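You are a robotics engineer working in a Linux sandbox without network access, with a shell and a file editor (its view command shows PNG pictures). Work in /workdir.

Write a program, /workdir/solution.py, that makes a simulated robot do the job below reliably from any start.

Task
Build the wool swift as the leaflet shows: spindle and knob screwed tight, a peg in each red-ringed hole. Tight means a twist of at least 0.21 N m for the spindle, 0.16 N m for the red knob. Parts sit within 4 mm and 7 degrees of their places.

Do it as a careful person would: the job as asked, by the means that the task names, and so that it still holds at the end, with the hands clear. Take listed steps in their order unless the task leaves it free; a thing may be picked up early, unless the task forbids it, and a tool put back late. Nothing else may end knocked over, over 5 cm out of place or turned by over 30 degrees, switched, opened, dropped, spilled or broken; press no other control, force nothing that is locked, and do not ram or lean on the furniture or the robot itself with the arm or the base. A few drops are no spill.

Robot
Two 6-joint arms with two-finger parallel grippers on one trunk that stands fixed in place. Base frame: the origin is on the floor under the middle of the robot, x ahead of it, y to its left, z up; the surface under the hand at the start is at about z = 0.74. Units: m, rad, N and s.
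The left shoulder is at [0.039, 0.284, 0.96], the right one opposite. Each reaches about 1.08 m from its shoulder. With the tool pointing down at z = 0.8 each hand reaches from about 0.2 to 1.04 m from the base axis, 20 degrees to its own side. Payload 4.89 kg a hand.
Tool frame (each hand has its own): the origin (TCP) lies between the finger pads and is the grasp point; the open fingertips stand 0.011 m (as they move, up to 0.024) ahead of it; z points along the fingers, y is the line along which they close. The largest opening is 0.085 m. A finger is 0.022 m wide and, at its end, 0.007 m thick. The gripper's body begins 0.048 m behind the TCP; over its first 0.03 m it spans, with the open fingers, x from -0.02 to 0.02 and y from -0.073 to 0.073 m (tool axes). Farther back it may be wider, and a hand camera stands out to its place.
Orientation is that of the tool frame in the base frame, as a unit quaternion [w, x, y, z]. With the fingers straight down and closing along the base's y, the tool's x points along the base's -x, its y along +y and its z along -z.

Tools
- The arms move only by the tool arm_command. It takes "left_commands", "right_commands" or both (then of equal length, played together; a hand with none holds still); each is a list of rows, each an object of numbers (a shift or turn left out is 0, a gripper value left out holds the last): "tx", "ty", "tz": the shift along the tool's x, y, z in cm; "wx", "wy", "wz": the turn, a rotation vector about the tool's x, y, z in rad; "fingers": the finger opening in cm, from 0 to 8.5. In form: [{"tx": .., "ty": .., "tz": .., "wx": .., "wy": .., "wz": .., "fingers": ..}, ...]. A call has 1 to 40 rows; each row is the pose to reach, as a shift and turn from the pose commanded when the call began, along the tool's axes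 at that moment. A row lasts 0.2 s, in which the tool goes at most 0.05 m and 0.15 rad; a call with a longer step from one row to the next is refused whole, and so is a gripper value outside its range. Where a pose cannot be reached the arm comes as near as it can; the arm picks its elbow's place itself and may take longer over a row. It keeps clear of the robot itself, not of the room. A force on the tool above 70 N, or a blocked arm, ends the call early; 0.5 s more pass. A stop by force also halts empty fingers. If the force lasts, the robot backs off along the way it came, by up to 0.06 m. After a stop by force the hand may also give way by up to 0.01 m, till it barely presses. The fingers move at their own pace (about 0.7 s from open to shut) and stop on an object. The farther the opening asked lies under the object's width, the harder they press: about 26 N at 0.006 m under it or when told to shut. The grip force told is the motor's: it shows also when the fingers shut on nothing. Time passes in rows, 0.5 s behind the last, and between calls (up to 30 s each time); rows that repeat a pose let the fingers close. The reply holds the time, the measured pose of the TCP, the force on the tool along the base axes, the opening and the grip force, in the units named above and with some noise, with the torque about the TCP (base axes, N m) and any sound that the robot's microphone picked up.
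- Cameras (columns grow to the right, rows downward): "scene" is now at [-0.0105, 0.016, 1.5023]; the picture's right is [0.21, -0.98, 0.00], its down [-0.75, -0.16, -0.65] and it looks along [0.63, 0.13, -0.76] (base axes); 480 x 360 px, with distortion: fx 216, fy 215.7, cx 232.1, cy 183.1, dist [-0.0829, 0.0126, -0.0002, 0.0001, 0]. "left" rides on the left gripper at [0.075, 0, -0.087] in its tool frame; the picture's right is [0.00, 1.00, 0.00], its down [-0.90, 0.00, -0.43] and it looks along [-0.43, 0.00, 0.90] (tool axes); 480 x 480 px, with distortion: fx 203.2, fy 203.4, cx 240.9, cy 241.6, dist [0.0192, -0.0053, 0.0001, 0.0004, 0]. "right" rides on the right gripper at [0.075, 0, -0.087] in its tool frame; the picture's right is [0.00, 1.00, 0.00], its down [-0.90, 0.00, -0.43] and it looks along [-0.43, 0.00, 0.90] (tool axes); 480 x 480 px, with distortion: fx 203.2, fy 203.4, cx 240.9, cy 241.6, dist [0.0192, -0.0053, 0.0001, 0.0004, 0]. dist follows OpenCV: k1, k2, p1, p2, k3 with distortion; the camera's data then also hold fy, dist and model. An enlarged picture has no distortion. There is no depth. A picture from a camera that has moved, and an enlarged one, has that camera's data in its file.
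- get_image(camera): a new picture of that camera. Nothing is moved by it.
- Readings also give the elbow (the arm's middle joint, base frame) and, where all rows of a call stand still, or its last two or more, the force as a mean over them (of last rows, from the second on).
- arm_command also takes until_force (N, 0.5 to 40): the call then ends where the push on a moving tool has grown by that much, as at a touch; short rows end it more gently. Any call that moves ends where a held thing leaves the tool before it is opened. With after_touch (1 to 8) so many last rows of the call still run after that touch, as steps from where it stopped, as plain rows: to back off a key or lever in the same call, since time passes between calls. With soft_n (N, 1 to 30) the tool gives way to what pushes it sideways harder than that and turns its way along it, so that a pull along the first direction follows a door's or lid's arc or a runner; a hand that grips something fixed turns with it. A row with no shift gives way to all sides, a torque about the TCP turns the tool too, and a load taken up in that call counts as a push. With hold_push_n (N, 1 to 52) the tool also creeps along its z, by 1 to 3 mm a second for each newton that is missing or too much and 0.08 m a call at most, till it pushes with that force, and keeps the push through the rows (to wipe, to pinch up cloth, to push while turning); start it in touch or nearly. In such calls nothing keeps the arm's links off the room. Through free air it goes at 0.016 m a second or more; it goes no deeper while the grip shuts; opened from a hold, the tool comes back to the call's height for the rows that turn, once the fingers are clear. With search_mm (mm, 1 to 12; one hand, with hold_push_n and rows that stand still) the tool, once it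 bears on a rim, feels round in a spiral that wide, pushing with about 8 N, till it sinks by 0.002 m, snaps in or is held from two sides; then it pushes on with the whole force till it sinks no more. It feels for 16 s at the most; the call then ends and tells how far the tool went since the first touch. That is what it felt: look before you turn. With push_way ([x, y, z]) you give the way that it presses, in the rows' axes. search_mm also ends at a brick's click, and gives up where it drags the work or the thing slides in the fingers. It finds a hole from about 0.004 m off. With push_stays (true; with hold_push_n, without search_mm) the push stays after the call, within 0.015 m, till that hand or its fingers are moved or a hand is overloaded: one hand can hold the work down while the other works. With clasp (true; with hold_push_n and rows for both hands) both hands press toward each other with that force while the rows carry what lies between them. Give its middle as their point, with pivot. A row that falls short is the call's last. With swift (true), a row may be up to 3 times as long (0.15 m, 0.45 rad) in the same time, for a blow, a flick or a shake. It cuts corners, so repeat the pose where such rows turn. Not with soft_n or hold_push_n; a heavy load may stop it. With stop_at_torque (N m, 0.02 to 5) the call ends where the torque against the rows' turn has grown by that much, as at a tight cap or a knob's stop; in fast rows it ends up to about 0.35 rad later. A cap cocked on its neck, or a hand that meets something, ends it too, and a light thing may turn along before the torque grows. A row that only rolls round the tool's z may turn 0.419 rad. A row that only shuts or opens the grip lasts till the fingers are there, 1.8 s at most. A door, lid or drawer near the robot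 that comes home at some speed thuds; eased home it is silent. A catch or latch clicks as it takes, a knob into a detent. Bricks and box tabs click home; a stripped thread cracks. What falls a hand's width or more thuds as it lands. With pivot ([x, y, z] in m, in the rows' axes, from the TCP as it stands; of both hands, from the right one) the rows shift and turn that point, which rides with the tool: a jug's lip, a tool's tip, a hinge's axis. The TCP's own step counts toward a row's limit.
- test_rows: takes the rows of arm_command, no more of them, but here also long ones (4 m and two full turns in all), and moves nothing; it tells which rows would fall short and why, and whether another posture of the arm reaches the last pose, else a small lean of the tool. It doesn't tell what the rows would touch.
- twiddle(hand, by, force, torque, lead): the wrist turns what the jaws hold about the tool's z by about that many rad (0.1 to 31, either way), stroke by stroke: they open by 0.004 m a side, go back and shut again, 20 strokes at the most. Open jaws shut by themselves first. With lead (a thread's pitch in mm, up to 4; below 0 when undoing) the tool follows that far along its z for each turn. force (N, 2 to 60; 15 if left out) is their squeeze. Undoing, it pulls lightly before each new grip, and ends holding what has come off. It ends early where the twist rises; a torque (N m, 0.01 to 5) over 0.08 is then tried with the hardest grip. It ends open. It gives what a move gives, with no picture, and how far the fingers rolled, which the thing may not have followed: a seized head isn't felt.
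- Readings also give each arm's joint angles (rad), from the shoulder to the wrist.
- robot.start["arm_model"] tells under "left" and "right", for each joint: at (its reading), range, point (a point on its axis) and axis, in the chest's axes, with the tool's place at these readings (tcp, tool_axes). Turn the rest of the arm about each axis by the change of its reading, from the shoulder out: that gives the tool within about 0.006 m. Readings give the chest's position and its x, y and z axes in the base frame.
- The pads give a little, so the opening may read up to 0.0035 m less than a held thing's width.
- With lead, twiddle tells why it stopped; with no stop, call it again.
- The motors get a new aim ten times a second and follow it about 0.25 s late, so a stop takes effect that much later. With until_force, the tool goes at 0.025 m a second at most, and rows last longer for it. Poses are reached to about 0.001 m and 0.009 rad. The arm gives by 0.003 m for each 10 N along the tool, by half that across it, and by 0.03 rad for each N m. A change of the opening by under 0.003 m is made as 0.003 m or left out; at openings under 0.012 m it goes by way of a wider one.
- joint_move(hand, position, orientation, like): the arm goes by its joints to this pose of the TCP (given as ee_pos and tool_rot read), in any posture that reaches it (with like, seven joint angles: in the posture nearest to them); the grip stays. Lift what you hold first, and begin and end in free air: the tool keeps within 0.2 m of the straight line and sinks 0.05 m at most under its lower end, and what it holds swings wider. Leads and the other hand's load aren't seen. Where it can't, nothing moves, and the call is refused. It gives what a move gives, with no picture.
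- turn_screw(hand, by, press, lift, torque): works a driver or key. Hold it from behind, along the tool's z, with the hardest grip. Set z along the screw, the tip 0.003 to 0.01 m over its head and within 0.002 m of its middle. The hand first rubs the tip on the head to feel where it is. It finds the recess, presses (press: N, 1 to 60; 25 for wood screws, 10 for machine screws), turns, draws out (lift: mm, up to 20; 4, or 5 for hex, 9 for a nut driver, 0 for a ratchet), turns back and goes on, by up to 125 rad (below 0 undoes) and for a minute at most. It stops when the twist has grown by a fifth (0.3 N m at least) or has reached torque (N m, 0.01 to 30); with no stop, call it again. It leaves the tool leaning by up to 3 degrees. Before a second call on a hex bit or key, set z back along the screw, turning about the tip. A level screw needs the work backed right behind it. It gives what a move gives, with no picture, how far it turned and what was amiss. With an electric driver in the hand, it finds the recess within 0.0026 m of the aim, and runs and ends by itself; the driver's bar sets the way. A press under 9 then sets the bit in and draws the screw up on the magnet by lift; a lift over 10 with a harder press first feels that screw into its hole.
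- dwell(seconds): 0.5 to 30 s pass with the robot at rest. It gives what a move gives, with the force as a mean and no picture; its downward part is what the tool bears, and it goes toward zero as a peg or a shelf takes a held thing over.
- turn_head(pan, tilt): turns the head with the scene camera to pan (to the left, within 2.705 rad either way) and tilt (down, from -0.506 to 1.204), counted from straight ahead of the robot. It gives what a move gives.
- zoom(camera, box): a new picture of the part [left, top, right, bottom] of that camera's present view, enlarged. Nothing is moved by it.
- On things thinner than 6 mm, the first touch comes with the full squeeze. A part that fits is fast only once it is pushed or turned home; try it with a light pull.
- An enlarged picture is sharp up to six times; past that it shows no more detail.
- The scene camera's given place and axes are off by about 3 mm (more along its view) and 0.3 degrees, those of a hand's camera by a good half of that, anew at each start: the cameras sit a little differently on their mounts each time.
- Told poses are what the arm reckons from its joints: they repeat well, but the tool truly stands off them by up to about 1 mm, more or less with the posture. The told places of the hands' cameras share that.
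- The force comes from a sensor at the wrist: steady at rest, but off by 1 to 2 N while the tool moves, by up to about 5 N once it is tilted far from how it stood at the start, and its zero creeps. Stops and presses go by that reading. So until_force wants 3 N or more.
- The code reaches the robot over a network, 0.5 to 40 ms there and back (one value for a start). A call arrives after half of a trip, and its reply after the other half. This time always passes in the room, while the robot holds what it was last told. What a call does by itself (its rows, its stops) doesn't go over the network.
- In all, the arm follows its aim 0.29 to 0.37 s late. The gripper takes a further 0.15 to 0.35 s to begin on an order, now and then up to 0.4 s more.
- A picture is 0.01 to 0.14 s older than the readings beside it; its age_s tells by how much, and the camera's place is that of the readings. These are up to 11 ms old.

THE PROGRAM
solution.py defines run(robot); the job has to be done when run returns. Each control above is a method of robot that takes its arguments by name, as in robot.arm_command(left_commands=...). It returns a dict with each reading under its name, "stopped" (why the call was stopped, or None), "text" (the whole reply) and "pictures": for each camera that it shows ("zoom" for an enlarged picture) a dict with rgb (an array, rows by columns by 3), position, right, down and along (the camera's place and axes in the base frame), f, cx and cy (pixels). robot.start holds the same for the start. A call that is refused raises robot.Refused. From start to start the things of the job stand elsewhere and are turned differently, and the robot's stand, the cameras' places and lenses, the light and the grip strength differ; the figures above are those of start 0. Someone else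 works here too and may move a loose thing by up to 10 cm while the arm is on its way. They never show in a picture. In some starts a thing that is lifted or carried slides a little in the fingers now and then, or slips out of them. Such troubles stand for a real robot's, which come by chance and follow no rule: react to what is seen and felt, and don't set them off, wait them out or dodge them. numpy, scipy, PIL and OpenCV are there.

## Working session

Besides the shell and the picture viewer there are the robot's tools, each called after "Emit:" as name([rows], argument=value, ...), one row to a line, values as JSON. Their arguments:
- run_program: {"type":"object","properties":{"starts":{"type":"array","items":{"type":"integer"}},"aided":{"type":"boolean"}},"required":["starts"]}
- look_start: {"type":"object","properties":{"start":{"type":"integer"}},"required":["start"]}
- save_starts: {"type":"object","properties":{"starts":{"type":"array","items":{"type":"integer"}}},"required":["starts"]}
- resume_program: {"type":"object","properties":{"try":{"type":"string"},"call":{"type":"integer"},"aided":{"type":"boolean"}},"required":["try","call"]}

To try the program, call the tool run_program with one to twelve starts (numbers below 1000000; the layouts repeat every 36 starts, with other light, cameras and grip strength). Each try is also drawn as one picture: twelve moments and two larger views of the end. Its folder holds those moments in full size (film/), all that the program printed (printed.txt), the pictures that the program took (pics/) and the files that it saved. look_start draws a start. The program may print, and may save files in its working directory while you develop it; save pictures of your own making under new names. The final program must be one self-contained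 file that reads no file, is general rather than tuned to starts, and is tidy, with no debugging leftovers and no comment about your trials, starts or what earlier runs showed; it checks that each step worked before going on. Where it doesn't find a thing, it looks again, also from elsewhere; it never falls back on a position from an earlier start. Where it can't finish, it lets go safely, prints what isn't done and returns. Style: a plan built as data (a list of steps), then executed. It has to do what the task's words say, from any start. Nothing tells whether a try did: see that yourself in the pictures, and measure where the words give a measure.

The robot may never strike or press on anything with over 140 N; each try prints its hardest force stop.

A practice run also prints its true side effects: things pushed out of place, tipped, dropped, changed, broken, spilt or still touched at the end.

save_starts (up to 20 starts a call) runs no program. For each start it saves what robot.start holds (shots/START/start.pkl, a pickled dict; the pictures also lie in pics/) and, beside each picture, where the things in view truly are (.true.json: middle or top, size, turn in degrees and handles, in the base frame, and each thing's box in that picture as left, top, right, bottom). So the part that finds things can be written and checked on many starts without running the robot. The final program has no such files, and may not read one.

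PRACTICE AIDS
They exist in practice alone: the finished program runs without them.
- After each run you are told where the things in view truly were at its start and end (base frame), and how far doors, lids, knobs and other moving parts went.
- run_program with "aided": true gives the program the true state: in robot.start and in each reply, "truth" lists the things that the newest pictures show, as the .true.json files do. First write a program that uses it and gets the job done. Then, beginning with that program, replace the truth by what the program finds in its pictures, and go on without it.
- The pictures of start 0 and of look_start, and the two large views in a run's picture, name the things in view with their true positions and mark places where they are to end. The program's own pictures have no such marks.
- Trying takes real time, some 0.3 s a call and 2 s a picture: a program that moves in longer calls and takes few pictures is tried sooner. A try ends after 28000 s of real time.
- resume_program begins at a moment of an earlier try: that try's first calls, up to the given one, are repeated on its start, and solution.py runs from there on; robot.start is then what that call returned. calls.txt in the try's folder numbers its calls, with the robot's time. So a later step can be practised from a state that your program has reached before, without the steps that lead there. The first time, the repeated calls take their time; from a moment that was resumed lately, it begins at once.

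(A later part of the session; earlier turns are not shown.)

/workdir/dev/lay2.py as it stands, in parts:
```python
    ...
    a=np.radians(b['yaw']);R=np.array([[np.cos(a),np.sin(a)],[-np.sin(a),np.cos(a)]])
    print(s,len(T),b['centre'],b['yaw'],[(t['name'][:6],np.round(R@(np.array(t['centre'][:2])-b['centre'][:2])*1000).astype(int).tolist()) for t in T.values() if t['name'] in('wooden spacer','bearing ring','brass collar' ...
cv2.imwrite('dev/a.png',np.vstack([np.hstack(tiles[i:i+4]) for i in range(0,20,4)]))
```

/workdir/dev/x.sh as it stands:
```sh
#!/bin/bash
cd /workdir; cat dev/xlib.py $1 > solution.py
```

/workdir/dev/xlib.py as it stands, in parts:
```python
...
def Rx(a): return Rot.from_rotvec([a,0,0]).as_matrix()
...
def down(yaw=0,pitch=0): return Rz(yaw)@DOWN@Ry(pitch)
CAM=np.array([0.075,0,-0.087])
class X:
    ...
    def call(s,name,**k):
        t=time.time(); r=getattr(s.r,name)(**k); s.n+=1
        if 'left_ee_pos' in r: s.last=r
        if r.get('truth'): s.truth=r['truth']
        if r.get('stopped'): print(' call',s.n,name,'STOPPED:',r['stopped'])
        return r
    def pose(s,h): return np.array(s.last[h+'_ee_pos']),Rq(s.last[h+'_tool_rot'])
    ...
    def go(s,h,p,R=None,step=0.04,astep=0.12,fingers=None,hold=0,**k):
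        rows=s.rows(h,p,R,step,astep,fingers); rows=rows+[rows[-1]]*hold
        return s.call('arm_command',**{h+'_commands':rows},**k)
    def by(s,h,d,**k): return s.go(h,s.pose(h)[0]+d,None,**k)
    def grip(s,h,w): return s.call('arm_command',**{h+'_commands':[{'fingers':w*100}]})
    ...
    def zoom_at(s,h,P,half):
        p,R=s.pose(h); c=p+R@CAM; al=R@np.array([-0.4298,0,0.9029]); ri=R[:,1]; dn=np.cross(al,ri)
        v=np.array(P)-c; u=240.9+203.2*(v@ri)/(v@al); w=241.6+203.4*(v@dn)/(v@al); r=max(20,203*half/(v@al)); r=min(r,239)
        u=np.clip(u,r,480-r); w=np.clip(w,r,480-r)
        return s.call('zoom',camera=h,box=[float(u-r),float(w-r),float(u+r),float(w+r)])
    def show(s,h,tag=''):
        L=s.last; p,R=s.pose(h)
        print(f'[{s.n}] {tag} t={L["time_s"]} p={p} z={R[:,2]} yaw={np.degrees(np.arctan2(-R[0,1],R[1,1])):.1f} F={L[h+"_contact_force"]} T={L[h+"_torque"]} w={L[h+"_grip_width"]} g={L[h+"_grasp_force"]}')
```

View /workdir/dev/a.png

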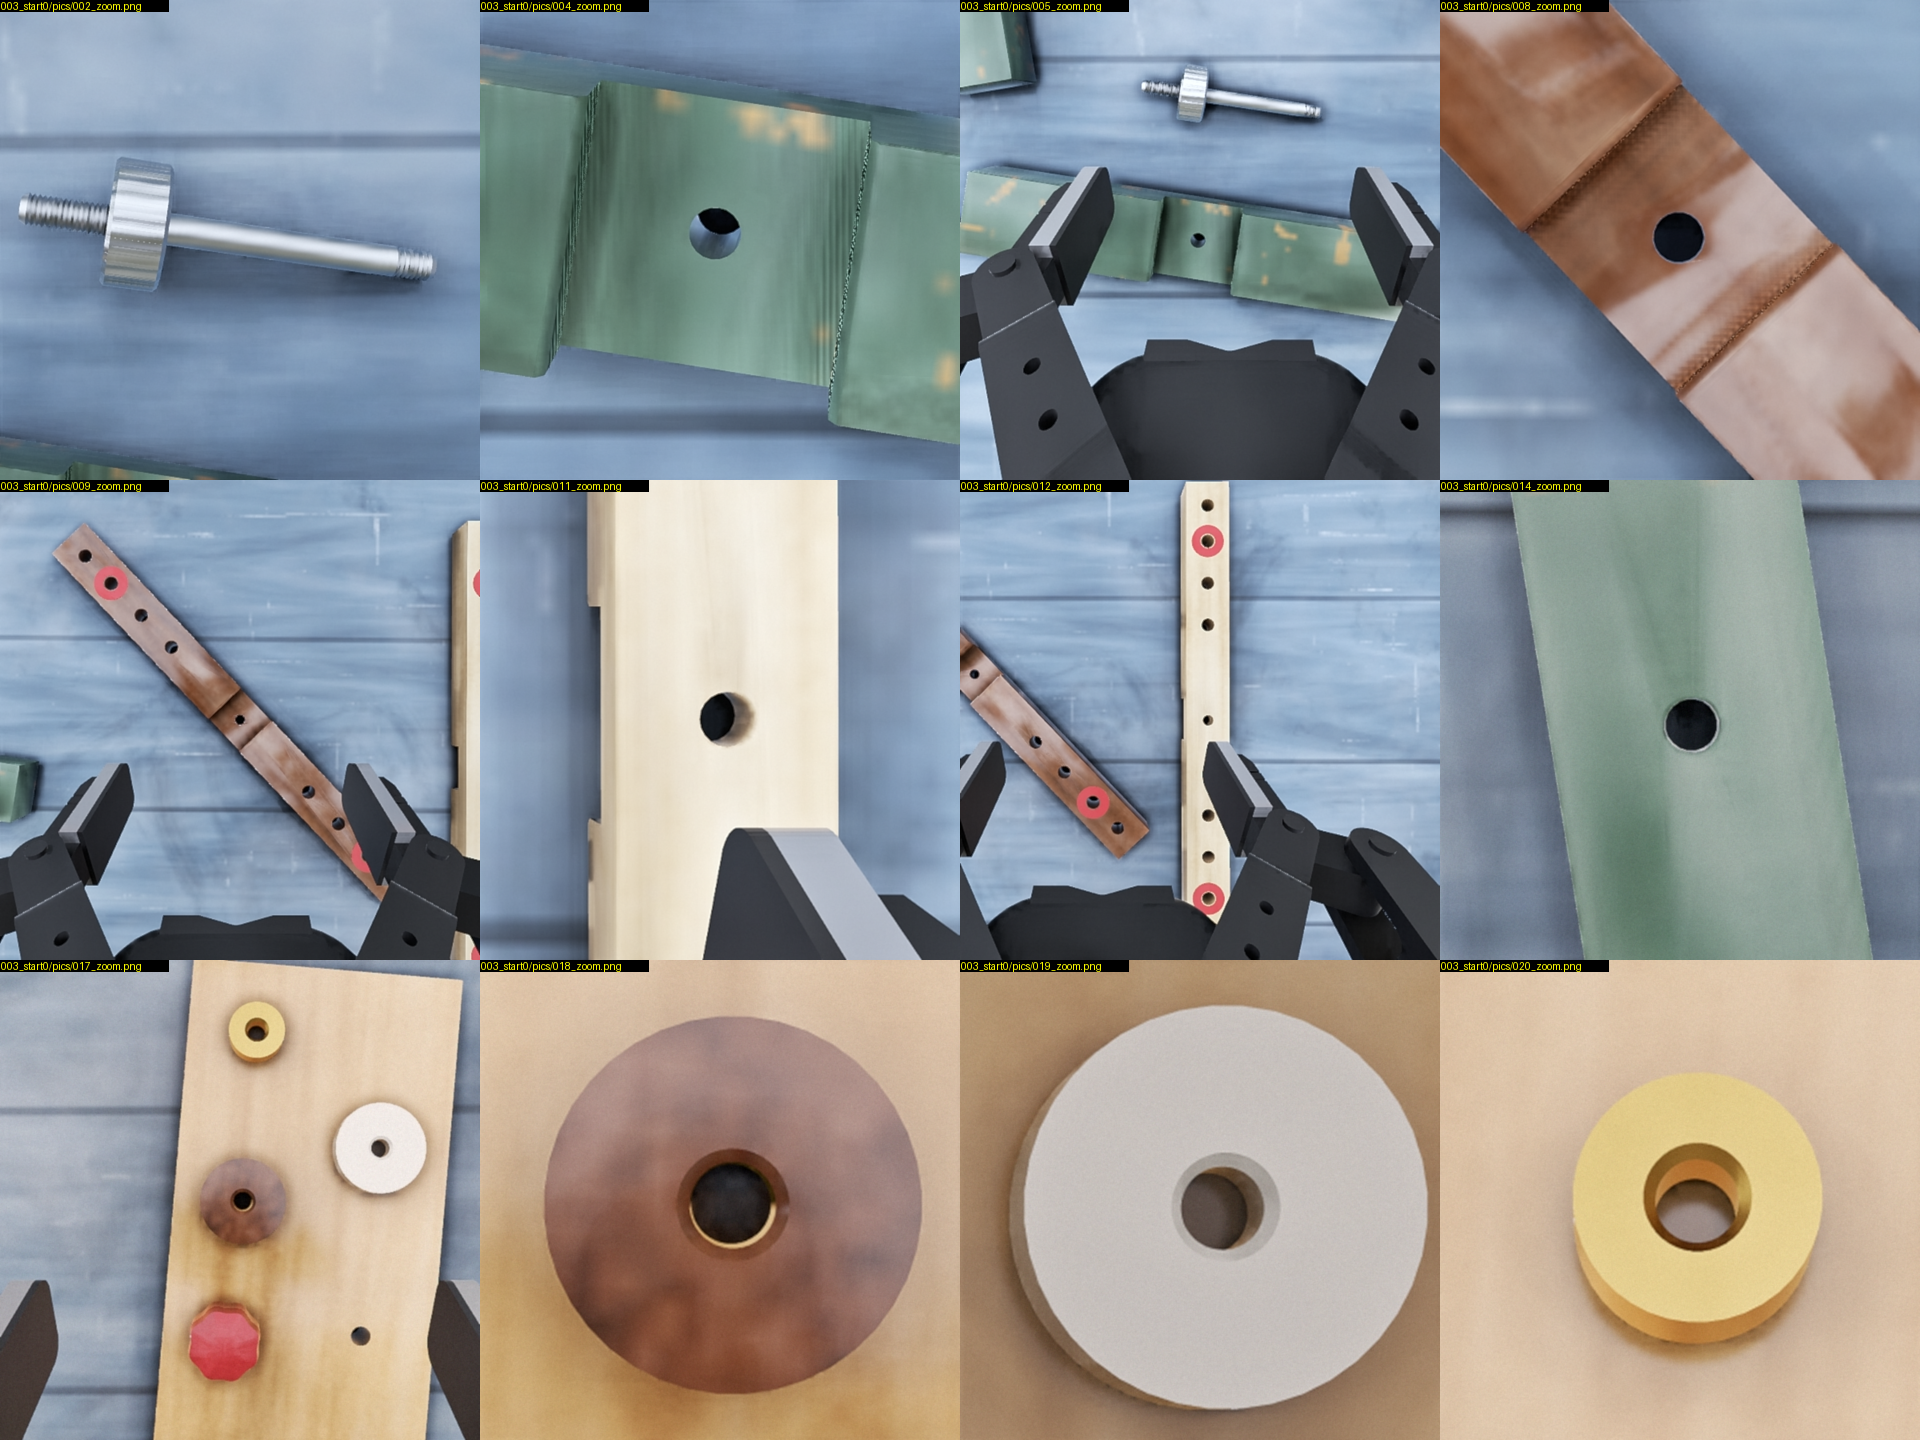

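View /workdir/dev/b.png

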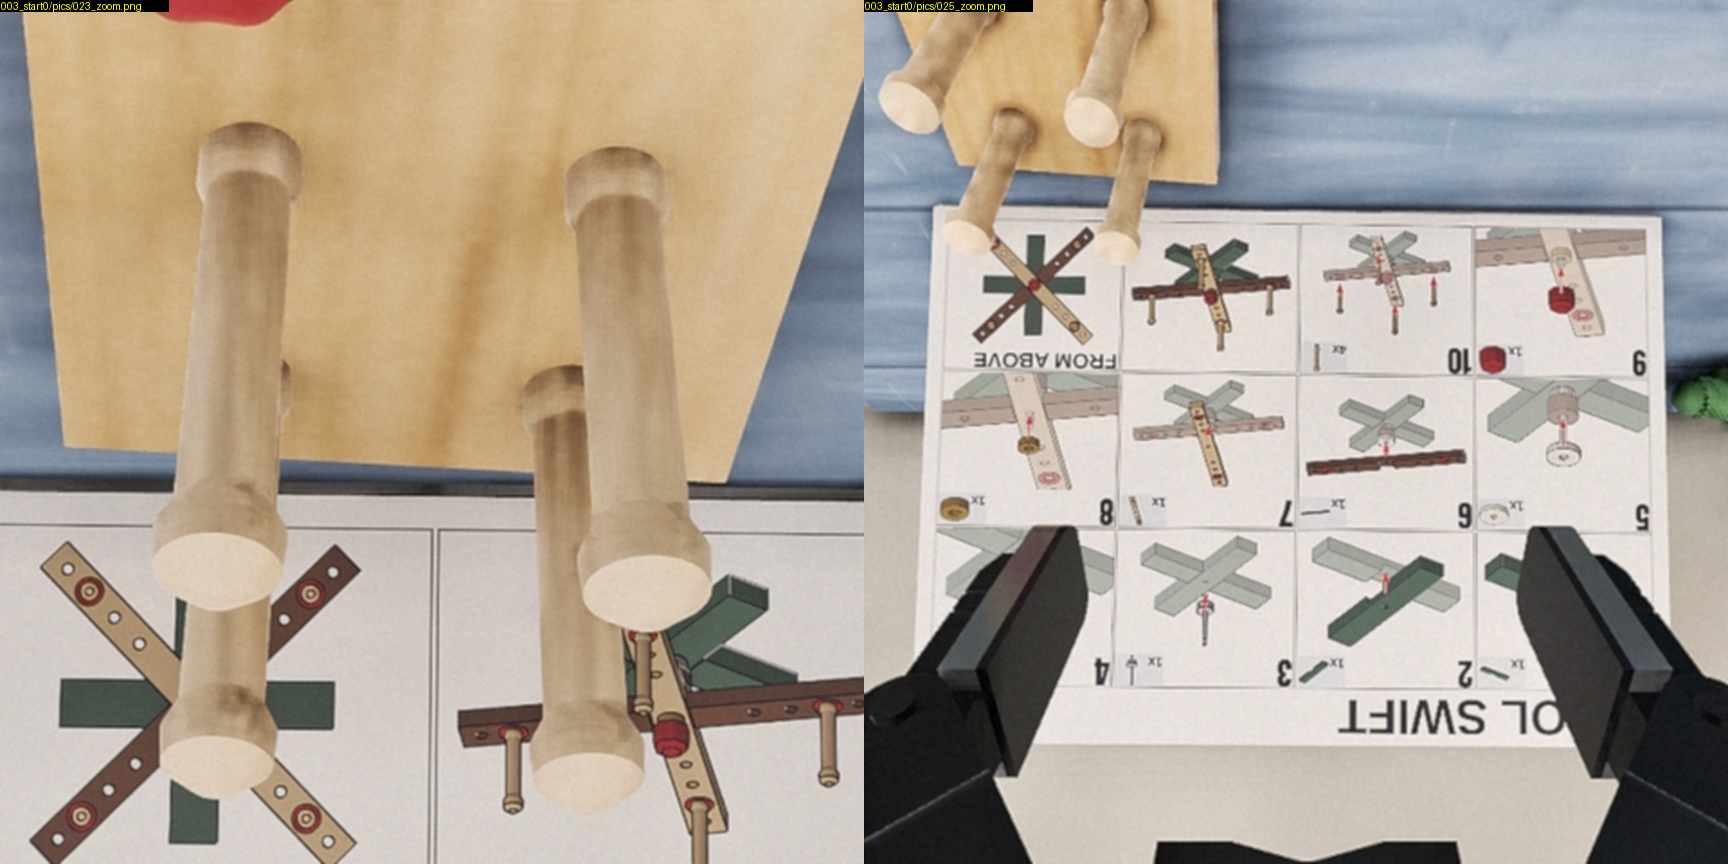

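```bash
cd /workdir; cat runs/003_start0/calls.txt | head -8; cat runs/003_start0/pics/002_zoom.json; cat > dev/vis.py <<'EOF'
import json, numpy as np, cv2
def load(path):
    d=json.load(open(path.replace('.png','.json')))
    d={k:(np.array(v) if isinstance(v,list) else v) for k,v in d.items()}
    d['rgb']=cv2.imread(path)[:,:,::-1].copy(); return d
def proj(d,P):
    v=np.asarray(P,float)-d['position']; z=v@d['along']; x=v@d['right']/z; y=v@d['down']/z
    if 'dist' in d:
        k1,k2,p1,p2,k3=d['dist']; r=x*x+y*y; k=1+k1*r+k2*r*r
        x,y=x*k+2*p1*x*y+p2*(r+2*x*x),y*k+p1*(r+2*y*y)+2*p2*x*y
    return np.stack([d['f']*x+d['cx'],d.get('fy',d['f'])*y+d['cy']],-1)
def ray(d,u,v):
    r=d['along']+d['right']*(u-d['cx'])/d['f']+d['down']*(v-d['cy'])/d.get('fy',d['f']); return r
def on(d,u,v,z):
    r=ray(d,u,v); return d['position']+r*(z-d['position'][2])/r[2]
def rect(d,o,ex,ey,hx,hy,res,grid=0.005):
    a=np.arange(-hx,hx+res/2,res); b=np.arange(-hy,hy+res/2,res)
    P=np.asarray(o)+a[None,:,None]*np.asarray(ex)+b[:,None,None]*np.asarray(ey)
    uv=proj(d,P).astype(np.float32)
    im=cv2.remap(d['rgb'],uv[...,0],uv[...,1],cv2.INTER_CUBIC)
    if grid:
        for k in range(-100,101):
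            i=int(round((k*grid+hx)/res)); j=int(round((k*grid+hy)/res)); L=14 if k%2==0 else 7
            if 0<=i<im.shape[1]:
                im[:L,i]=(255,255,0); im[-L:,i]=(255,255,0)
                if k%2==0: cv2.putText(im,str(int(round(k*grid*1000))),(i+2,24),0,0.35,(255,255,0))
            if 0<=j<im.shape[0]: im[j,:L]=(255,255,0); im[j,-L:]=(255,255,0)
    return im
def save(p,im): cv2.imwrite(p,im[:,:,::-1])
def stack(ims):
    w=max(i.shape[1] for i in ims); return np.vstack([np.pad(i,((0,4),(0,w-i.shape[1]),(0,0))) for i in ims])
def hstack(ims):
    h=max(i.shape[0] for i in ims); return np.hstack([np.pad(i,((0,h-i.shape[0]),(0,4),(0,0))) for i in ims])
EOF
cat > dev/m1.py <<'EOF'
import sys; sys.path.insert(0,'dev')
from vis import *
L=lambda n:load(f'runs/003_start0/pics/{n:03d}_zoom.png')
def ax(deg): a=np.radians(deg); return np.array([np.cos(a),np.sin(a),0]),np.array([np.sin(a),-np.cos(a),0])
d=L(2); a=on(d,20,208,0.7605); b=on(d,436,267,0.7435); print(a,b,np.linalg.norm(a-b)); u=(b-a)/np.linalg.norm(b-a); v=np.cross(u,[0,0,1]); v/=np.linalg.norm(v)
i1=rect(d,(a+b)/2,u,v,0.06,0.02,0.0001)
d=L(4); o=on(d,235,233,0.753); i2=rect(d,o,*ax(81),0.03,0.026,0.0001); i3=rect(d,o+[0,0,0.013],*ax(81),0.03,0.026,0.0001)
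d=L(8); o=on(d,238,237,0.749); i4=rect(d,o,*ax(44),0.03,0.022,0.0001); i5=rect(d,o+[0,0,0.009],*ax(44),0.03,0.022,0.0001)
save('dev/a.png',stack([i1,hstack([i2,i3]),hstack([i4,i5])]))
d=L(12)
for p in [(247,25),(247,61),(247,103),(247,145),(248,240),(248,335),(248,377),(248,418)]: print(on(d,*p,0.758))
print(on(d,232,61,.758)-on(d,263.5,61,.758), on(d,241,103,.758)-on(d,254,103,.758))
for n,z,pts in [(11,.758,[(220,238),(275,238),(121,238),(358,238)]),(14,.766,[(224,245),(279,245)]),(18,.786,[(64,245),(442,245),(196,245),(309,245),(210,245),(296,245)]),(19,.773,[(64,245),(467,245),(211,245),(321,245),(221,245),(304,245)]),(20,.773,[(133,237),(383,237),(204,237),(312,237),(215,237),(301,237)])]:
    d=L(n); P=[on(d,*p,z) for p in pts]; print(n,[round(np.linalg.norm(P[i]-P[i+1])*1000,2) for i in range(0,len(P),2)])
EOF
python3 dev/m1.py
```

```text
1 2.8 s arm_command
2 2.8 s zoom
3 3.7 s arm_command
4 3.7 s zoom
5 3.7 s zoom
6 6.8 s arm_command
7 6.8 s zoom
8 6.8 s zoom
{"position": [0.7565, 0.0802, 0.9534], "right": [0.0016, 1.0, -0.004], "down": [1.0, -0.0016, 0.0015], "along": [0.0015, -0.004, -1.0], "f": 802.9, "cx": 241.8, "cy": 238.9, "age_s": 0.056}[0.74927267 0.02609526 0.7605    ] [0.76423511 0.1300722  0.7435    ] 0.10641465340912085
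[0.66043717 0.55630665 0.758     ]
[0.69027216 0.55639794 0.758     ]
[0.72511341 0.55650455 0.758     ]
[0.75999108 0.55661127 0.758     ]
[0.83901416 0.55768552 0.758     ]
[0.9182259  0.55792888 0.758     ]
[0.9533057  0.55803665 0.758     ]
[0.98758576 0.55814197 0.758     ]
[ 3.99993409e-05 -2.61638200e-02  0.00000000e+00] [ 1.72986581e-05 -1.08034139e-02  0.00000000e+00]
11 [np.float64(8.81), np.float64(37.95)]
14 [np.float64(8.52)]
18 [np.float64(37.39), np.float64(11.18), np.float64(8.51)]
19 [np.float64(41.39), np.float64(11.3), np.float64(8.52)]
20 [np.float64(25.73), np.float64(11.11), np.float64(8.85)]
```

View /workdir/dev/a.png

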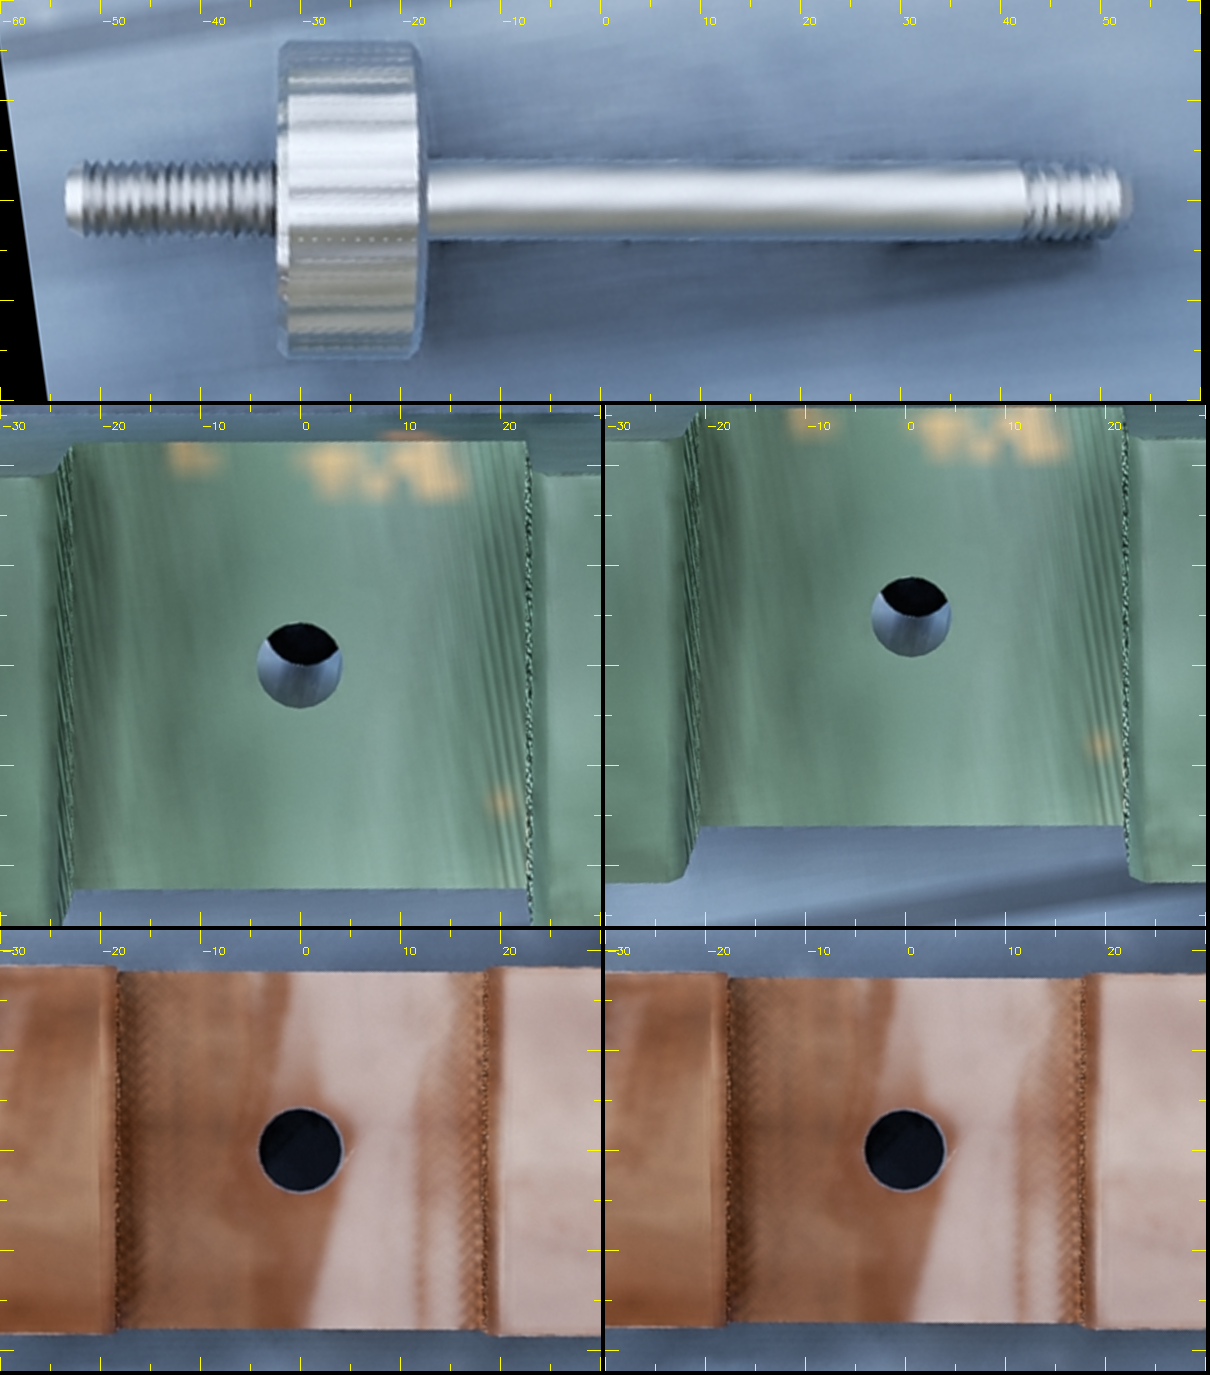

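```bash
cd /workdir; cat > dev/e2.py <<'EOF'
def run(robot):
    x=X(robot)
    x.go('left',[0.45,0.12,0.80],down(0),hold=1)
    for w in (0.085,0.07,0.06,0.045,0.036,0.02,0.012,0.0):
        x.grip('left',w)
        x.go('left',[0.45,0.12,0.772],down(0),hold=1)
        r=x.by('left',np.array([0,0,-0.03]),step=0.002,until_force=4); x.show('left',f'touch {w}')
        if w==0.085: print(r['text'])
        x.go('left',[0.45,0.12,0.80],down(0),hold=1)
    # the right camera looks along +y at the left hand
    al=np.array([0,1,0.0]); 
    R=Rx(0)@down(np.pi/2,0.444-np.pi/2)
    print(R@np.array([-0.4298,0,0.9029]))
    x.go('left',[0.50,0.2,0.93],down(np.pi/2),hold=1)
    x.go('right',[0.5,-0.2,1.05],down(np.pi/2),hold=1)
    x.go('right',np.array([0.5,-0.2,0.97])-R@CAM,R,hold=1); x.show('right'); x.show('left')
    for w in (0.085,0.05,0.036,0.016):
        x.grip('left',w); x.call('dwell',seconds=0.5); x.show('left')
        x.zoom_at('right',[0.5,0.2,0.97],0.09)
        x.call('get_image',camera='left')
    x.go('left',[0.50,0.2,0.93],down(0),hold=1); x.show('left')
    x.zoom_at('right',[0.5,0.2,0.99],0.12)
    x.call('get_image',camera='right')
EOF
dev/x.sh dev/e2.py
```

```text
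(no output)
```

Emit:
run_program(starts=[0])

```text
start 0: the program ran to its end; ended at 69 s after 55 calls; force stops 0; side effects: none; picture: runs/004_start0/film.png
truly, at the start (base frame, m): lower foot middle [0.838, 0.058, 0.753], turned 81.0 degrees; upper foot middle [0.62, -0.086, 0.753], turned -171.0 degrees; wooden spacer middle [0.778, -0.272, 0.775], turned -95.0 degrees; bearing ring middle [0.753, -0.208, 0.768], turned -95.0 degrees; dark arm middle [0.799, 0.36, 0.749], turned 44.0 degrees; pale arm middle [0.839, 0.561, 0.749], turned 0.0 degrees; brass collar middle [0.698, -0.265, 0.768], turned -95.0 degrees; peg middle [0.963, -0.226, 0.798], turned -95.0 degrees; peg middle [0.957, -0.286, 0.798], turned -95.0 degrees; peg middle [0.908, -0.221, 0.798], turned -95.0 degrees; peg middle [0.903, -0.281, 0.798], turned -95.0 degrees; spindle middle [0.756, 0.08, 0.753], turned 82.0 degrees; red knob middle [0.842, -0.281, 0.776], turned -95.0 degrees; parts board middle [0.825, -0.244, 0.752], turned -95.0 degrees
truly, at the end (base frame, m): lower foot middle [0.838, 0.058, 0.753], turned 81.0 degrees; upper foot middle [0.62, -0.086, 0.753], turned -171.0 degrees; bearing ring middle [0.753, -0.208, 0.768], turned -95.0 degrees; dark arm middle [0.799, 0.36, 0.749], turned 44.0 degrees; pale arm middle [0.839, 0.561, 0.749], turned 0.0 degrees; peg middle [0.963, -0.226, 0.798], turned -95.0 degrees; peg middle [0.957, -0.286, 0.798], turned -95.0 degrees; peg middle [0.908, -0.221, 0.798], turned -95.0 degrees; peg middle [0.903, -0.281, 0.798], turned -95.0 degrees; spindle middle [0.756, 0.08, 0.753], turned 82.0 degrees; parts board middle [0.825, -0.244, 0.752], turned -95.0 degrees
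ed by as much as was asked; the commanded pose now lies on the row's line, as far along as the tool got
[16] touch 0.045 t=24.9 p=[0.4498 0.1199 0.7616] z=[ 0.  0. -1.] yaw=-0.0 F=[-0.7, -0.2, 0.6] T=[0.03, -0.08, 0.03] w=0.0452 g=0.1
 call 20 arm_command STOPPED: stopped in row 7 (left hand): the force on the tool changed by as much as was asked; the commanded pose now lies on the row's line, as far along as the tool got
[20] touch 0.036 t=30.0 p=[0.45   0.1206 0.7628] z=[-0.002  0.    -1.   ] yaw=-0.0 F=[-0.1, 0.7, 0.2] T=[-0.1, -0.03, 0.02] w=0.0363 g=0.1
 call 24 arm_command STOPPED: stopped in row 7 (left hand): the force on the tool changed by as much as was asked; the commanded pose now lies on the row's line, as far along as the tool got
[24] touch 0.02 t=34.9 p=[0.4497 0.1203 0.7639] z=[ 0.002 -0.002 -1.   ] yaw=-0.0 F=[0.1, 0.1, 0.7] T=[-0.02, -0.01, 0.02] w=0.0205 g=0.1
 call 28 arm_command STOPPED: stopped in row 6 (left hand): the force on the tool changed by as much as was asked; the commanded pose now lies on the row's line, as far along as the tool got
[28] touch 0.012 t=39.8 p=[0.4506 0.1199 0.7638] z=[ 0.002 -0.002 -1.   ] yaw=-0.0 F=[-0.1, 0.4, 1.1] T=[-0.04, -0.06, 0.03] w=0.0125 g=0.0
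 call 32 arm_command STOPPED: stopped in row 6 (left hand): the force on the tool changed by as much as was asked; the commanded pose now lies on the row's line, as far along as the tool got
[32] touch 0.0 t=44.7 p=[0.4499 0.1207 0.7638] z=[-0.006  0.006 -1.   ] yaw=-0.0 F=[-0.3, 0.1, 0.9] T=[-0.02, -0.03, 0.03] w=0.0 g=18.5
[0.     1.     0.0003]
[36]  t=55.6 p=[ 0.4995 -0.0899  1.0005] z=[-0.0075  0.9028 -0.4301] yaw=90.4 F=[-0.9, -1.6, 1.4] T=[-0.05, -0.11, -0.12] w=0.0851 g=0.1
[36]  t=55.6 p=[0.5011 0.2008 0.93  ] z=[-0.0014 -0.0071 -1.    ] yaw=89.8 F=[0.0, 0.2, -0.5] T=[-0.04, 0.0, 0.01] w=0.0 g=19.0
[38]  t=58.4 p=[0.501  0.2008 0.9299] z=[-0.0014 -0.0071 -1.    ] yaw=89.8 F=[-0.4, 0.3, -0.4] T=[-0.06, -0.05, 0.01] w=0.0851 g=0.1
[42]  t=60.8 p=[0.501  0.2008 0.9299] z=[-0.0014 -0.0071 -1.    ] yaw=89.8 F=[-0.2, 0.2, -0.1] T=[-0.03, -0.03, 0.01] w=0.0505 g=0.1
[46]  t=63.0 p=[0.501  0.2008 0.9299] z=[-0.0014 -0.0071 -1.    ] yaw=89.8 F=[-0.2, 0.4, -0.2] T=[-0.06, -0.02, 0.01] w=0.0363 g=0.0
[50]  t=65.4 p=[0.501  0.2008 0.9299] z=[-0.0014 -0.0071 -1.    ] yaw=89.8 F=[0.2, 0.4, -0.2] T=[-0.07, 0.03, 0.02] w=0.0165 g=0.0
[53]  t=69.0 p=[0.5001 0.2    0.9297] z=[-0.002  0.    -1.   ] yaw=-0.0 F=[-0.1, 0.7, -0.2] T=[-0.11, -0.02, 0.02] w=0.0165 g=0.1
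```

```bash
cd /workdir; grep touch runs/004_start0/printed.txt | head -4; ls runs/004_start0/pics/*.png | tr '\n' ' '; cat > dev/m2.py <<'EOF'
import sys,glob; sys.path.insert(0,'dev')
from vis import *
fs=sorted(glob.glob('runs/004_start0/pics/*zoom.png'))
ims=[]
for f in fs[:4]:
    d=load(f); d['rgb']=(255*(d['rgb']/255)**0.6).astype(np.uint8)
    ims.append(rect(d,[0.501,0.2008,0.9299+0.04],[1,0,0],[0,0,-1],0.08,0.07,0.0003))
d=load(fs[4]); d['rgb']=(255*(d['rgb']/255)**0.6).astype(np.uint8)
ims.append(rect(d,[0.5,0.2,0.9299+0.07],[1,0,0],[0,0,-1],0.12,0.1,0.0004))
fs=sorted(glob.glob('runs/004_start0/pics/*left.png'))
sm=[cv2.resize(load(f)['rgb'],(240,240),interpolation=cv2.INTER_AREA) for f in fs[1:5]]
save('dev/a.png',stack([hstack(ims[:3]),hstack(ims[3:]+[stack([hstack(sm[:2]),hstack(sm[2:])])])]))
EOF
python3 dev/m2.py
```

```text
[4] touch 0.085 t=7.6 p=[0.45   0.12   0.7506] z=[ 0.  0. -1.] yaw=-0.0 F=[0.6, 0.4, 0.9] T=[-0.08, 0.05, 0.0] w=0.0851 g=0.1
[8] touch 0.07 t=13.9 p=[0.4497 0.1201 0.7559] z=[ 0.  0. -1.] yaw=-0.0 F=[0.2, 0.5, -0.1] T=[-0.05, -0.01, 0.01] w=0.0703 g=0.1
[12] touch 0.06 t=19.6 p=[0.4499 0.12   0.7587] z=[ 0.  0. -1.] yaw=-0.0 F=[-0.4, 0.8, 1.0] T=[-0.11, -0.05, 0.01] w=0.0604 g=0.0
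[16] touch 0.045 t=24.9 p=[0.4498 0.1199 0.7616] z=[ 0.  0. -1.] yaw=-0.0 F=[-0.7, -0.2, 0.6] T=[0.03, -0.08, 0.03] w=0.0452 g=0.1
runs/004_start0/pics/000_left.png runs/004_start0/pics/000_right.png runs/004_start0/pics/000_scene.png runs/004_start0/pics/048_zoom.png runs/004_start0/pics/049_left.png runs/004_start0/pics/053_zoom.png runs/004_start0/pics/054_left.png runs/004_start0/pics/057_zoom.png runs/004_start0/pics/058_left.png runs/004_start0/pics/061_zoom.png runs/004_start0/pics/062_left.png runs/004_start0/pics/065_zoom.png runs/004_start0/pics/066_right.png 
```

View /workdir/dev/a.png

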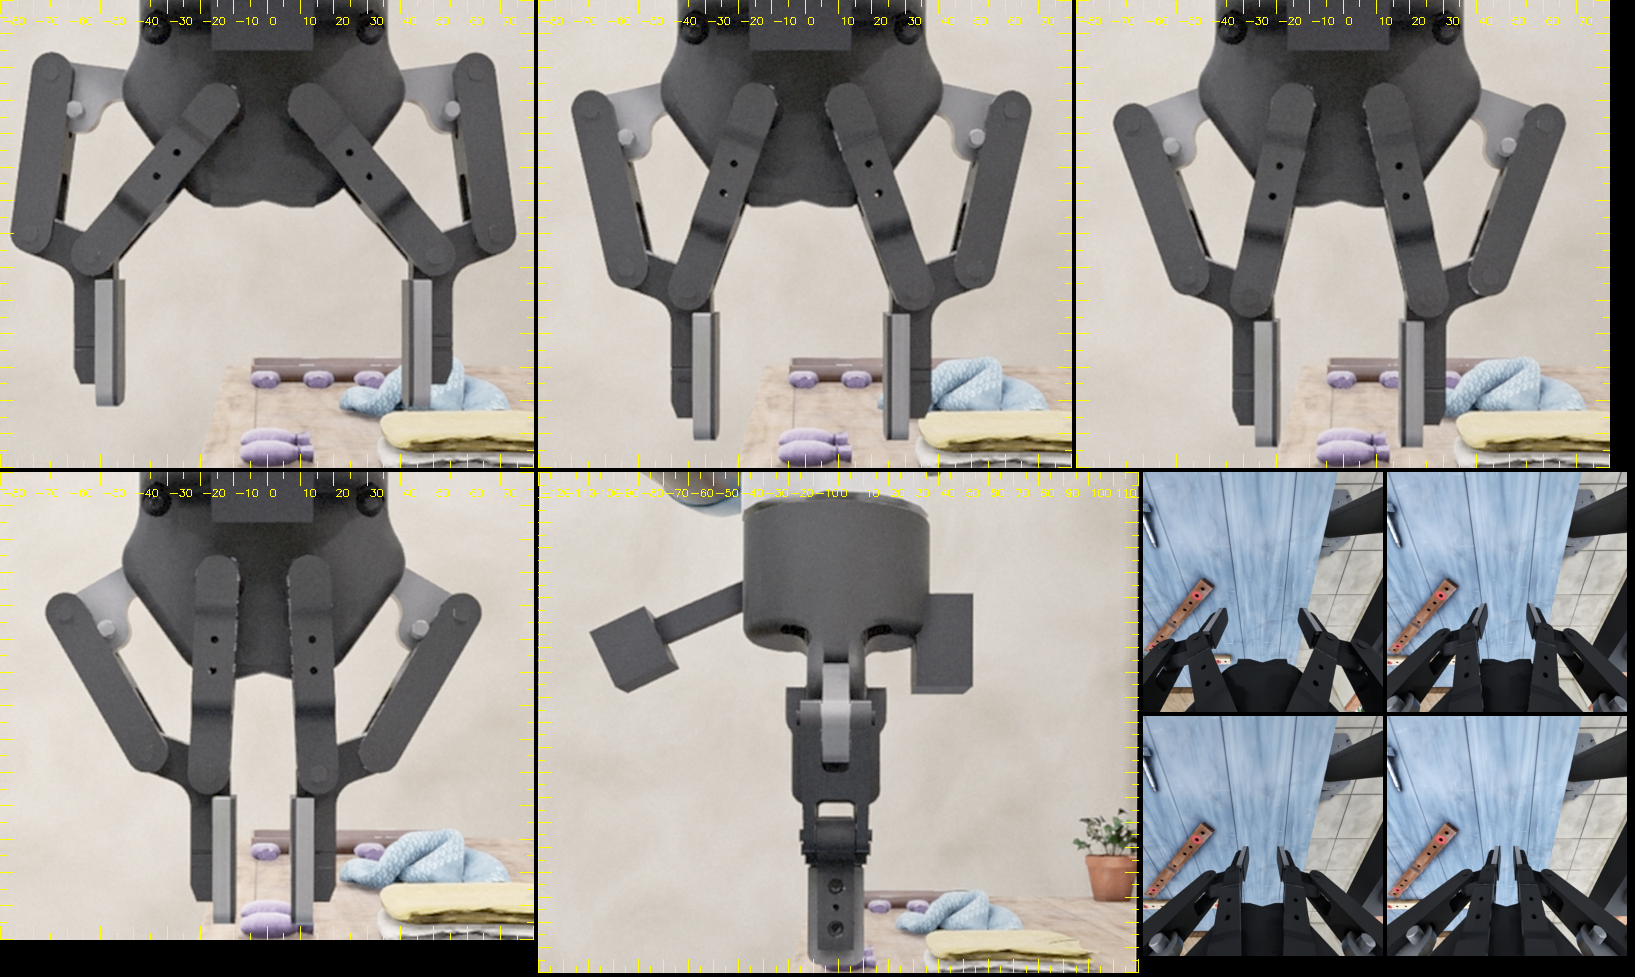

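```bash
cd /workdir; cat > dev/e3.py <<'EOF'
def run(robot):
    x=X(robot)
    rng=np.random.default_rng(0)
    def err(p,R):
        q,S=x.pose('left'); return np.round(np.r_[(q-p)*1000,Rot.from_matrix(S@R.T).as_rotvec()*1000],1)
    for k in range(5):
        p=np.array([0.45,0.1,0.9])+rng.uniform(-0.06,0.06,3); R=down(rng.uniform(-1,1))
        x.go('left',p,R); print('long',err(p,R))
        x.call('dwell',seconds=0.5); print('  dwell',err(p,R))
        for i in range(3):
            x.go('left',p,R); print('  again',err(p,R))
    print('small steps')
    p,R=x.pose('left')
    for i in range(12):
        x.call('arm_command',left_commands=[{'tx':0.03}]); print(err(p,R))
    print('descents')
    for step in (0.002,0.005,0.01,0.02):
        x.go('left',[0.45,0.1,0.9],down(0.3)); p,R=x.pose('left')
        for i in range(4):
            n=int(0.02/step+0.5)
            x.call('arm_command',left_commands=[{'tz':100*step*(j+1)} for j in range(n)]); print(step,err(p+R[:,2]*0.02*(i+1),R))
    print(x.last['left_tool_rot'],x.last['left_ee_pos'],x.last['left_joint angles'])
    print(robot.test_rows(left_commands=[{'tx':-90}]))
EOF
dev/x.sh dev/e3.py
```

```text
(no output)
```

Emit:
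run_program(starts=[0])

```text
start 0: the program ran to its end; ended at 65 s after 58 calls; force stops 0; side effects: none; picture: runs/005_start0/film.png
truly, at the start (base frame, m): lower foot middle [0.838, 0.058, 0.753], turned 81.0 degrees; upper foot middle [0.62, -0.086, 0.753], turned -171.0 degrees; wooden spacer middle [0.778, -0.272, 0.775], turned -95.0 degrees; bearing ring middle [0.753, -0.208, 0.768], turned -95.0 degrees; dark arm middle [0.799, 0.36, 0.749], turned 44.0 degrees; pale arm middle [0.839, 0.561, 0.749], turned 0.0 degrees; brass collar middle [0.698, -0.265, 0.768], turned -95.0 degrees; peg middle [0.963, -0.226, 0.798], turned -95.0 degrees; peg middle [0.957, -0.286, 0.798], turned -95.0 degrees; peg middle [0.908, -0.221, 0.798], turned -95.0 degrees; peg middle [0.903, -0.281, 0.798], turned -95.0 degrees; spindle middle [0.756, 0.08, 0.753], turned 82.0 degrees; red knob middle [0.842, -0.281, 0.776], turned -95.0 degrees; parts board middle [0.825, -0.244, 0.752], turned -95.0 degrees
truly, at the end (base frame, m): lower foot middle [0.838, 0.058, 0.753], turned 81.0 degrees; upper foot middle [0.62, -0.086, 0.753], turned -171.0 degrees; wooden spacer middle [0.778, -0.272, 0.775], turned -95.0 degrees; bearing ring middle [0.753, -0.208, 0.768], turned -95.0 degrees; dark arm middle [0.799, 0.36, 0.749], turned 44.0 degrees; pale arm middle [0.839, 0.561, 0.749], turned 0.0 degrees; brass collar middle [0.698, -0.265, 0.768], turned -95.0 degrees; peg middle [0.963, -0.226, 0.798], turned -95.0 degrees; peg middle [0.957, -0.286, 0.798], turned -95.0 degrees; peg middle [0.908, -0.221, 0.798], turned -95.0 degrees; peg middle [0.903, -0.281, 0.798], turned -95.0 degrees; spindle middle [0.756, 0.08, 0.753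], turned 82.0 degrees; red knob middle [0.842, -0.281, 0.776], turned -95.0 degrees; parts board middle [0.825, -0.244, 0.752], turned -95.0 degrees
long [-0.5 -0.4 -0.1 -0.9 -1.8 -2.4]
  dwell [-0.3 -0.1 -0.1 -0.9 -1.8 -0.6]
  again [-0.3 -0.1 -0.1 -0.9 -1.8 -0.6]
  again [ 0.6  0.2 -0.  -0.9 -1.8 -0.6]
  again [-0.4  0.  -0.   5.6 10.6 -0.6]
long [ 0.1  0.1  0.2 -4.9 -5.3  3.3]
  dwell [ 0.   0.1  0.  -4.9 -5.3  0.9]
  again [ 0.1  0.1  0.   2.9 -3.4  0.9]
  again [ 0.1 -0.  -0.1  3.   4.8  0.9]
  again [-0.1  0.1  0.  -4.9 -5.3  0.9]
long [ 0.2  0.2  0.2 -1.8  1.  -4.3]
  dwell [ 0.1  0.4  0.2 -2.6  3.7  0.1]
  again [ 0.1  0.4  0.2 -2.6  3.7  0.1]
  again [-0.2 -0.9  0.3  8.8 -4.8 -2.6]
  again [-0.   0.2  0.2 -0.8  2.7  0.1]
long [-0.2 -0.3 -0.5  1.3 -2.5 -0.5]
  dwell [-0.2  0.2 -0.3 -3.8 -5.  -0.5]
  again [-0.1  0.2 -0.3  3.8  5.  -0.5]
  again [-0.1 -0.9  0.7 -3.2 -3.2 -0.5]
  again [ 0.8  0.4 -0.3  3.8  5.  -0.5]
long [-0.7  0.3 -0.5 -8.1 -1.4  2.5]
  dwell [-0.9  0.2 -0.4 -6.1 -1.5  0.5]
  again [0.2 0.3 0.4 2.1 1.8 0.5]
  again [ 0.2 -0.8 -0.5  4.1  1.7  0.5]
  again [ 0.2  0.2  0.7 -4.8 -9.7  0.5]
small steps
[-0.2  0.  -0.1  2.1  1.8  0. ]
[-0.2  0.  -0.1  2.1  1.8  0. ]
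[-1.3 -0.1 -0.2  2.1  1.8  0. ]
[-1.2 -0.1 -0.2  2.1  1.8  0. ]
[-1.3 -0.1 -0.2  2.1  1.8  0. ]
[-2.3  0.6 -0.3  2.1  1.8  0. ]
[-2.3  0.5 -0.3  2.1  1.8  0. ]
[-2.3  0.6 -0.3  2.1  1.8  0. ]
[-2.3  0.6 -0.3  2.1  1.8  0. ]
[-3.3  0.5 -0.1  2.1  1.8  0. ]
[-3.2  0.5 -0.1  2.1  1.8  0. ]
[-3.2  0.6 -0.1  2.1  1.8  0. ]
descents
0.002 [-0.1  0.3  0.3 -1.7 -2.3  2. ]
0.002 [ 0.1 -0.2 -0.   0.  -0.   2. ]
0.002 [ 0.1 -0.1  0.4  0.3 -2.   2. ]
0.002 [ 0.2  0.3 -0.  -1.7 -2.3  2. ]
0.005 [ 0.   0.2 -0.   2.   0.3 -0. ]
0.005 [ 0.5  0.  -0.   2.   0.3 -0. ]
0.005 [ 0.3 -0.1 -0.4  2.   0.3 -0. ]
0.005 [ 0.7 -0.2 -0.4  0.   0.   0. ]
0.01 [-0.7  0.1  0.1 -0.3  2.   0. ]
0.01 [-0.8  0.2 -0.5  1.7  2.3  0. ]
0.01 [-0.9  0.1 -0.8 -0.3  2.   0. ]
0.01 [-0.7 -0.  -0.5 -0.3  2.   0. ]
0.02 [-0.7 -0.2  0.2  1.7  2.3  0. ]
0.02 [-0.7 -0.4 -0.2  1.7  2.3  0. ]
0.02 [-1.  -0.4 -0.2  1.7  2.3  0. ]
0.02 [-0.7 -0.8  0.2 -0.3  2.   0. ]
[0.0, -0.15, 0.989, 0.0] [0.4501, 0.0996, 0.8204] [0.419, 0.325, 0.0, 2.121, 2.443, 1.571, 0.719]
{'stopped': None, 'text': 'left hand would fall short: row 1 (row 1: joint 3 at its end (1 is at the shoulder); short by 0.359 m and 0.0 rad; no clear posture reaches the last pose from here)', 'left hand would fall short': 'row 1 (row 1: joint 3 at its end (1 is at the shoulder); short by 0.359 m and 0.0 rad; no clear posture reaches the last pose from here)', 'pictures': {}}
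```

```bash
cd /workdir; cat $(ls -d runs/* | tail -1)/printed.txt | head -50; cat > dev/m3.py <<'EOF'
import sys,glob; sys.path.insert(0,'dev')
from vis import *
ims=[]
for s in range(20):
    d=load(f'shots/{s}/pics/000_scene.png')
    im=rect(d,[0.7,0.2,0.74],[0,-1,0],[-1,0,0],0.9,0.6,0.005,0)
    for x in (0.2,0.3,0.4,1.0,1.1): cv2.line(im,(0,int((1.3-x)/0.005)),(400,int((1.3-x)/0.005)),(255,0,0),1)
    for y in (-0.5,-0.4,0,0.8): cv2.line(im,(int((1.1-y)/0.005),0),(int((1.1-y)/0.005),300),(255,0,0),1)
    ims.append(im)
save('dev/a.png',stack([hstack(ims[i:i+5]) for i in range(0,20,5)]))
EOF
python3 dev/m3.py
```

```text
long [-0.5 -0.4 -0.1 -0.9 -1.8 -2.4]
  dwell [-0.3 -0.1 -0.1 -0.9 -1.8 -0.6]
  again [-0.3 -0.1 -0.1 -0.9 -1.8 -0.6]
  again [ 0.6  0.2 -0.  -0.9 -1.8 -0.6]
  again [-0.4  0.  -0.   5.6 10.6 -0.6]
long [ 0.1  0.1  0.2 -4.9 -5.3  3.3]
  dwell [ 0.   0.1  0.  -4.9 -5.3  0.9]
  again [ 0.1  0.1  0.   2.9 -3.4  0.9]
  again [ 0.1 -0.  -0.1  3.   4.8  0.9]
  again [-0.1  0.1  0.  -4.9 -5.3  0.9]
long [ 0.2  0.2  0.2 -1.8  1.  -4.3]
  dwell [ 0.1  0.4  0.2 -2.6  3.7  0.1]
  again [ 0.1  0.4  0.2 -2.6  3.7  0.1]
  again [-0.2 -0.9  0.3  8.8 -4.8 -2.6]
  again [-0.   0.2  0.2 -0.8  2.7  0.1]
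long [-0.2 -0.3 -0.5  1.3 -2.5 -0.5]
  dwell [-0.2  0.2 -0.3 -3.8 -5.  -0.5]
  again [-0.1  0.2 -0.3  3.8  5.  -0.5]
  again [-0.1 -0.9  0.7 -3.2 -3.2 -0.5]
  again [ 0.8  0.4 -0.3  3.8  5.  -0.5]
long [-0.7  0.3 -0.5 -8.1 -1.4  2.5]
  dwell [-0.9  0.2 -0.4 -6.1 -1.5  0.5]
  again [0.2 0.3 0.4 2.1 1.8 0.5]
  again [ 0.2 -0.8 -0.5  4.1  1.7  0.5]
  again [ 0.2  0.2  0.7 -4.8 -9.7  0.5]
small steps
[-0.2  0.  -0.1  2.1  1.8  0. ]
[-0.2  0.  -0.1  2.1  1.8  0. ]
[-1.3 -0.1 -0.2  2.1  1.8  0. ]
[-1.2 -0.1 -0.2  2.1  1.8  0. ]
[-1.3 -0.1 -0.2  2.1  1.8  0. ]
[-2.3  0.6 -0.3  2.1  1.8  0. ]
[-2.3  0.5 -0.3  2.1  1.8  0. ]
[-2.3  0.6 -0.3  2.1  1.8  0. ]
[-2.3  0.6 -0.3  2.1  1.8  0. ]
[-3.3  0.5 -0.1  2.1  1.8  0. ]
[-3.2  0.5 -0.1  2.1  1.8  0. ]
[-3.2  0.6 -0.1  2.1  1.8  0. ]
descents
0.002 [-0.1  0.3  0.3 -1.7 -2.3  2. ]
0.002 [ 0.1 -0.2 -0.   0.  -0.   2. ]
0.002 [ 0.1 -0.1  0.4  0.3 -2.   2. ]
0.002 [ 0.2  0.3 -0.  -1.7 -2.3  2. ]
0.005 [ 0.   0.2 -0.   2.   0.3 -0. ]
0.005 [ 0.5  0.  -0.   2.   0.3 -0. ]
0.005 [ 0.3 -0.1 -0.4  2.   0.3 -0. ]
0.005 [ 0.7 -0.2 -0.4  0.   0.   0. ]
0.01 [-0.7  0.1  0.1 -0.3  2.   0. ]
0.01 [-0.8  0.2 -0.5  1.7  2.3  0. ]
0.01 [-0.9  0.1 -0.8 -0.3  2.   0. ]
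```

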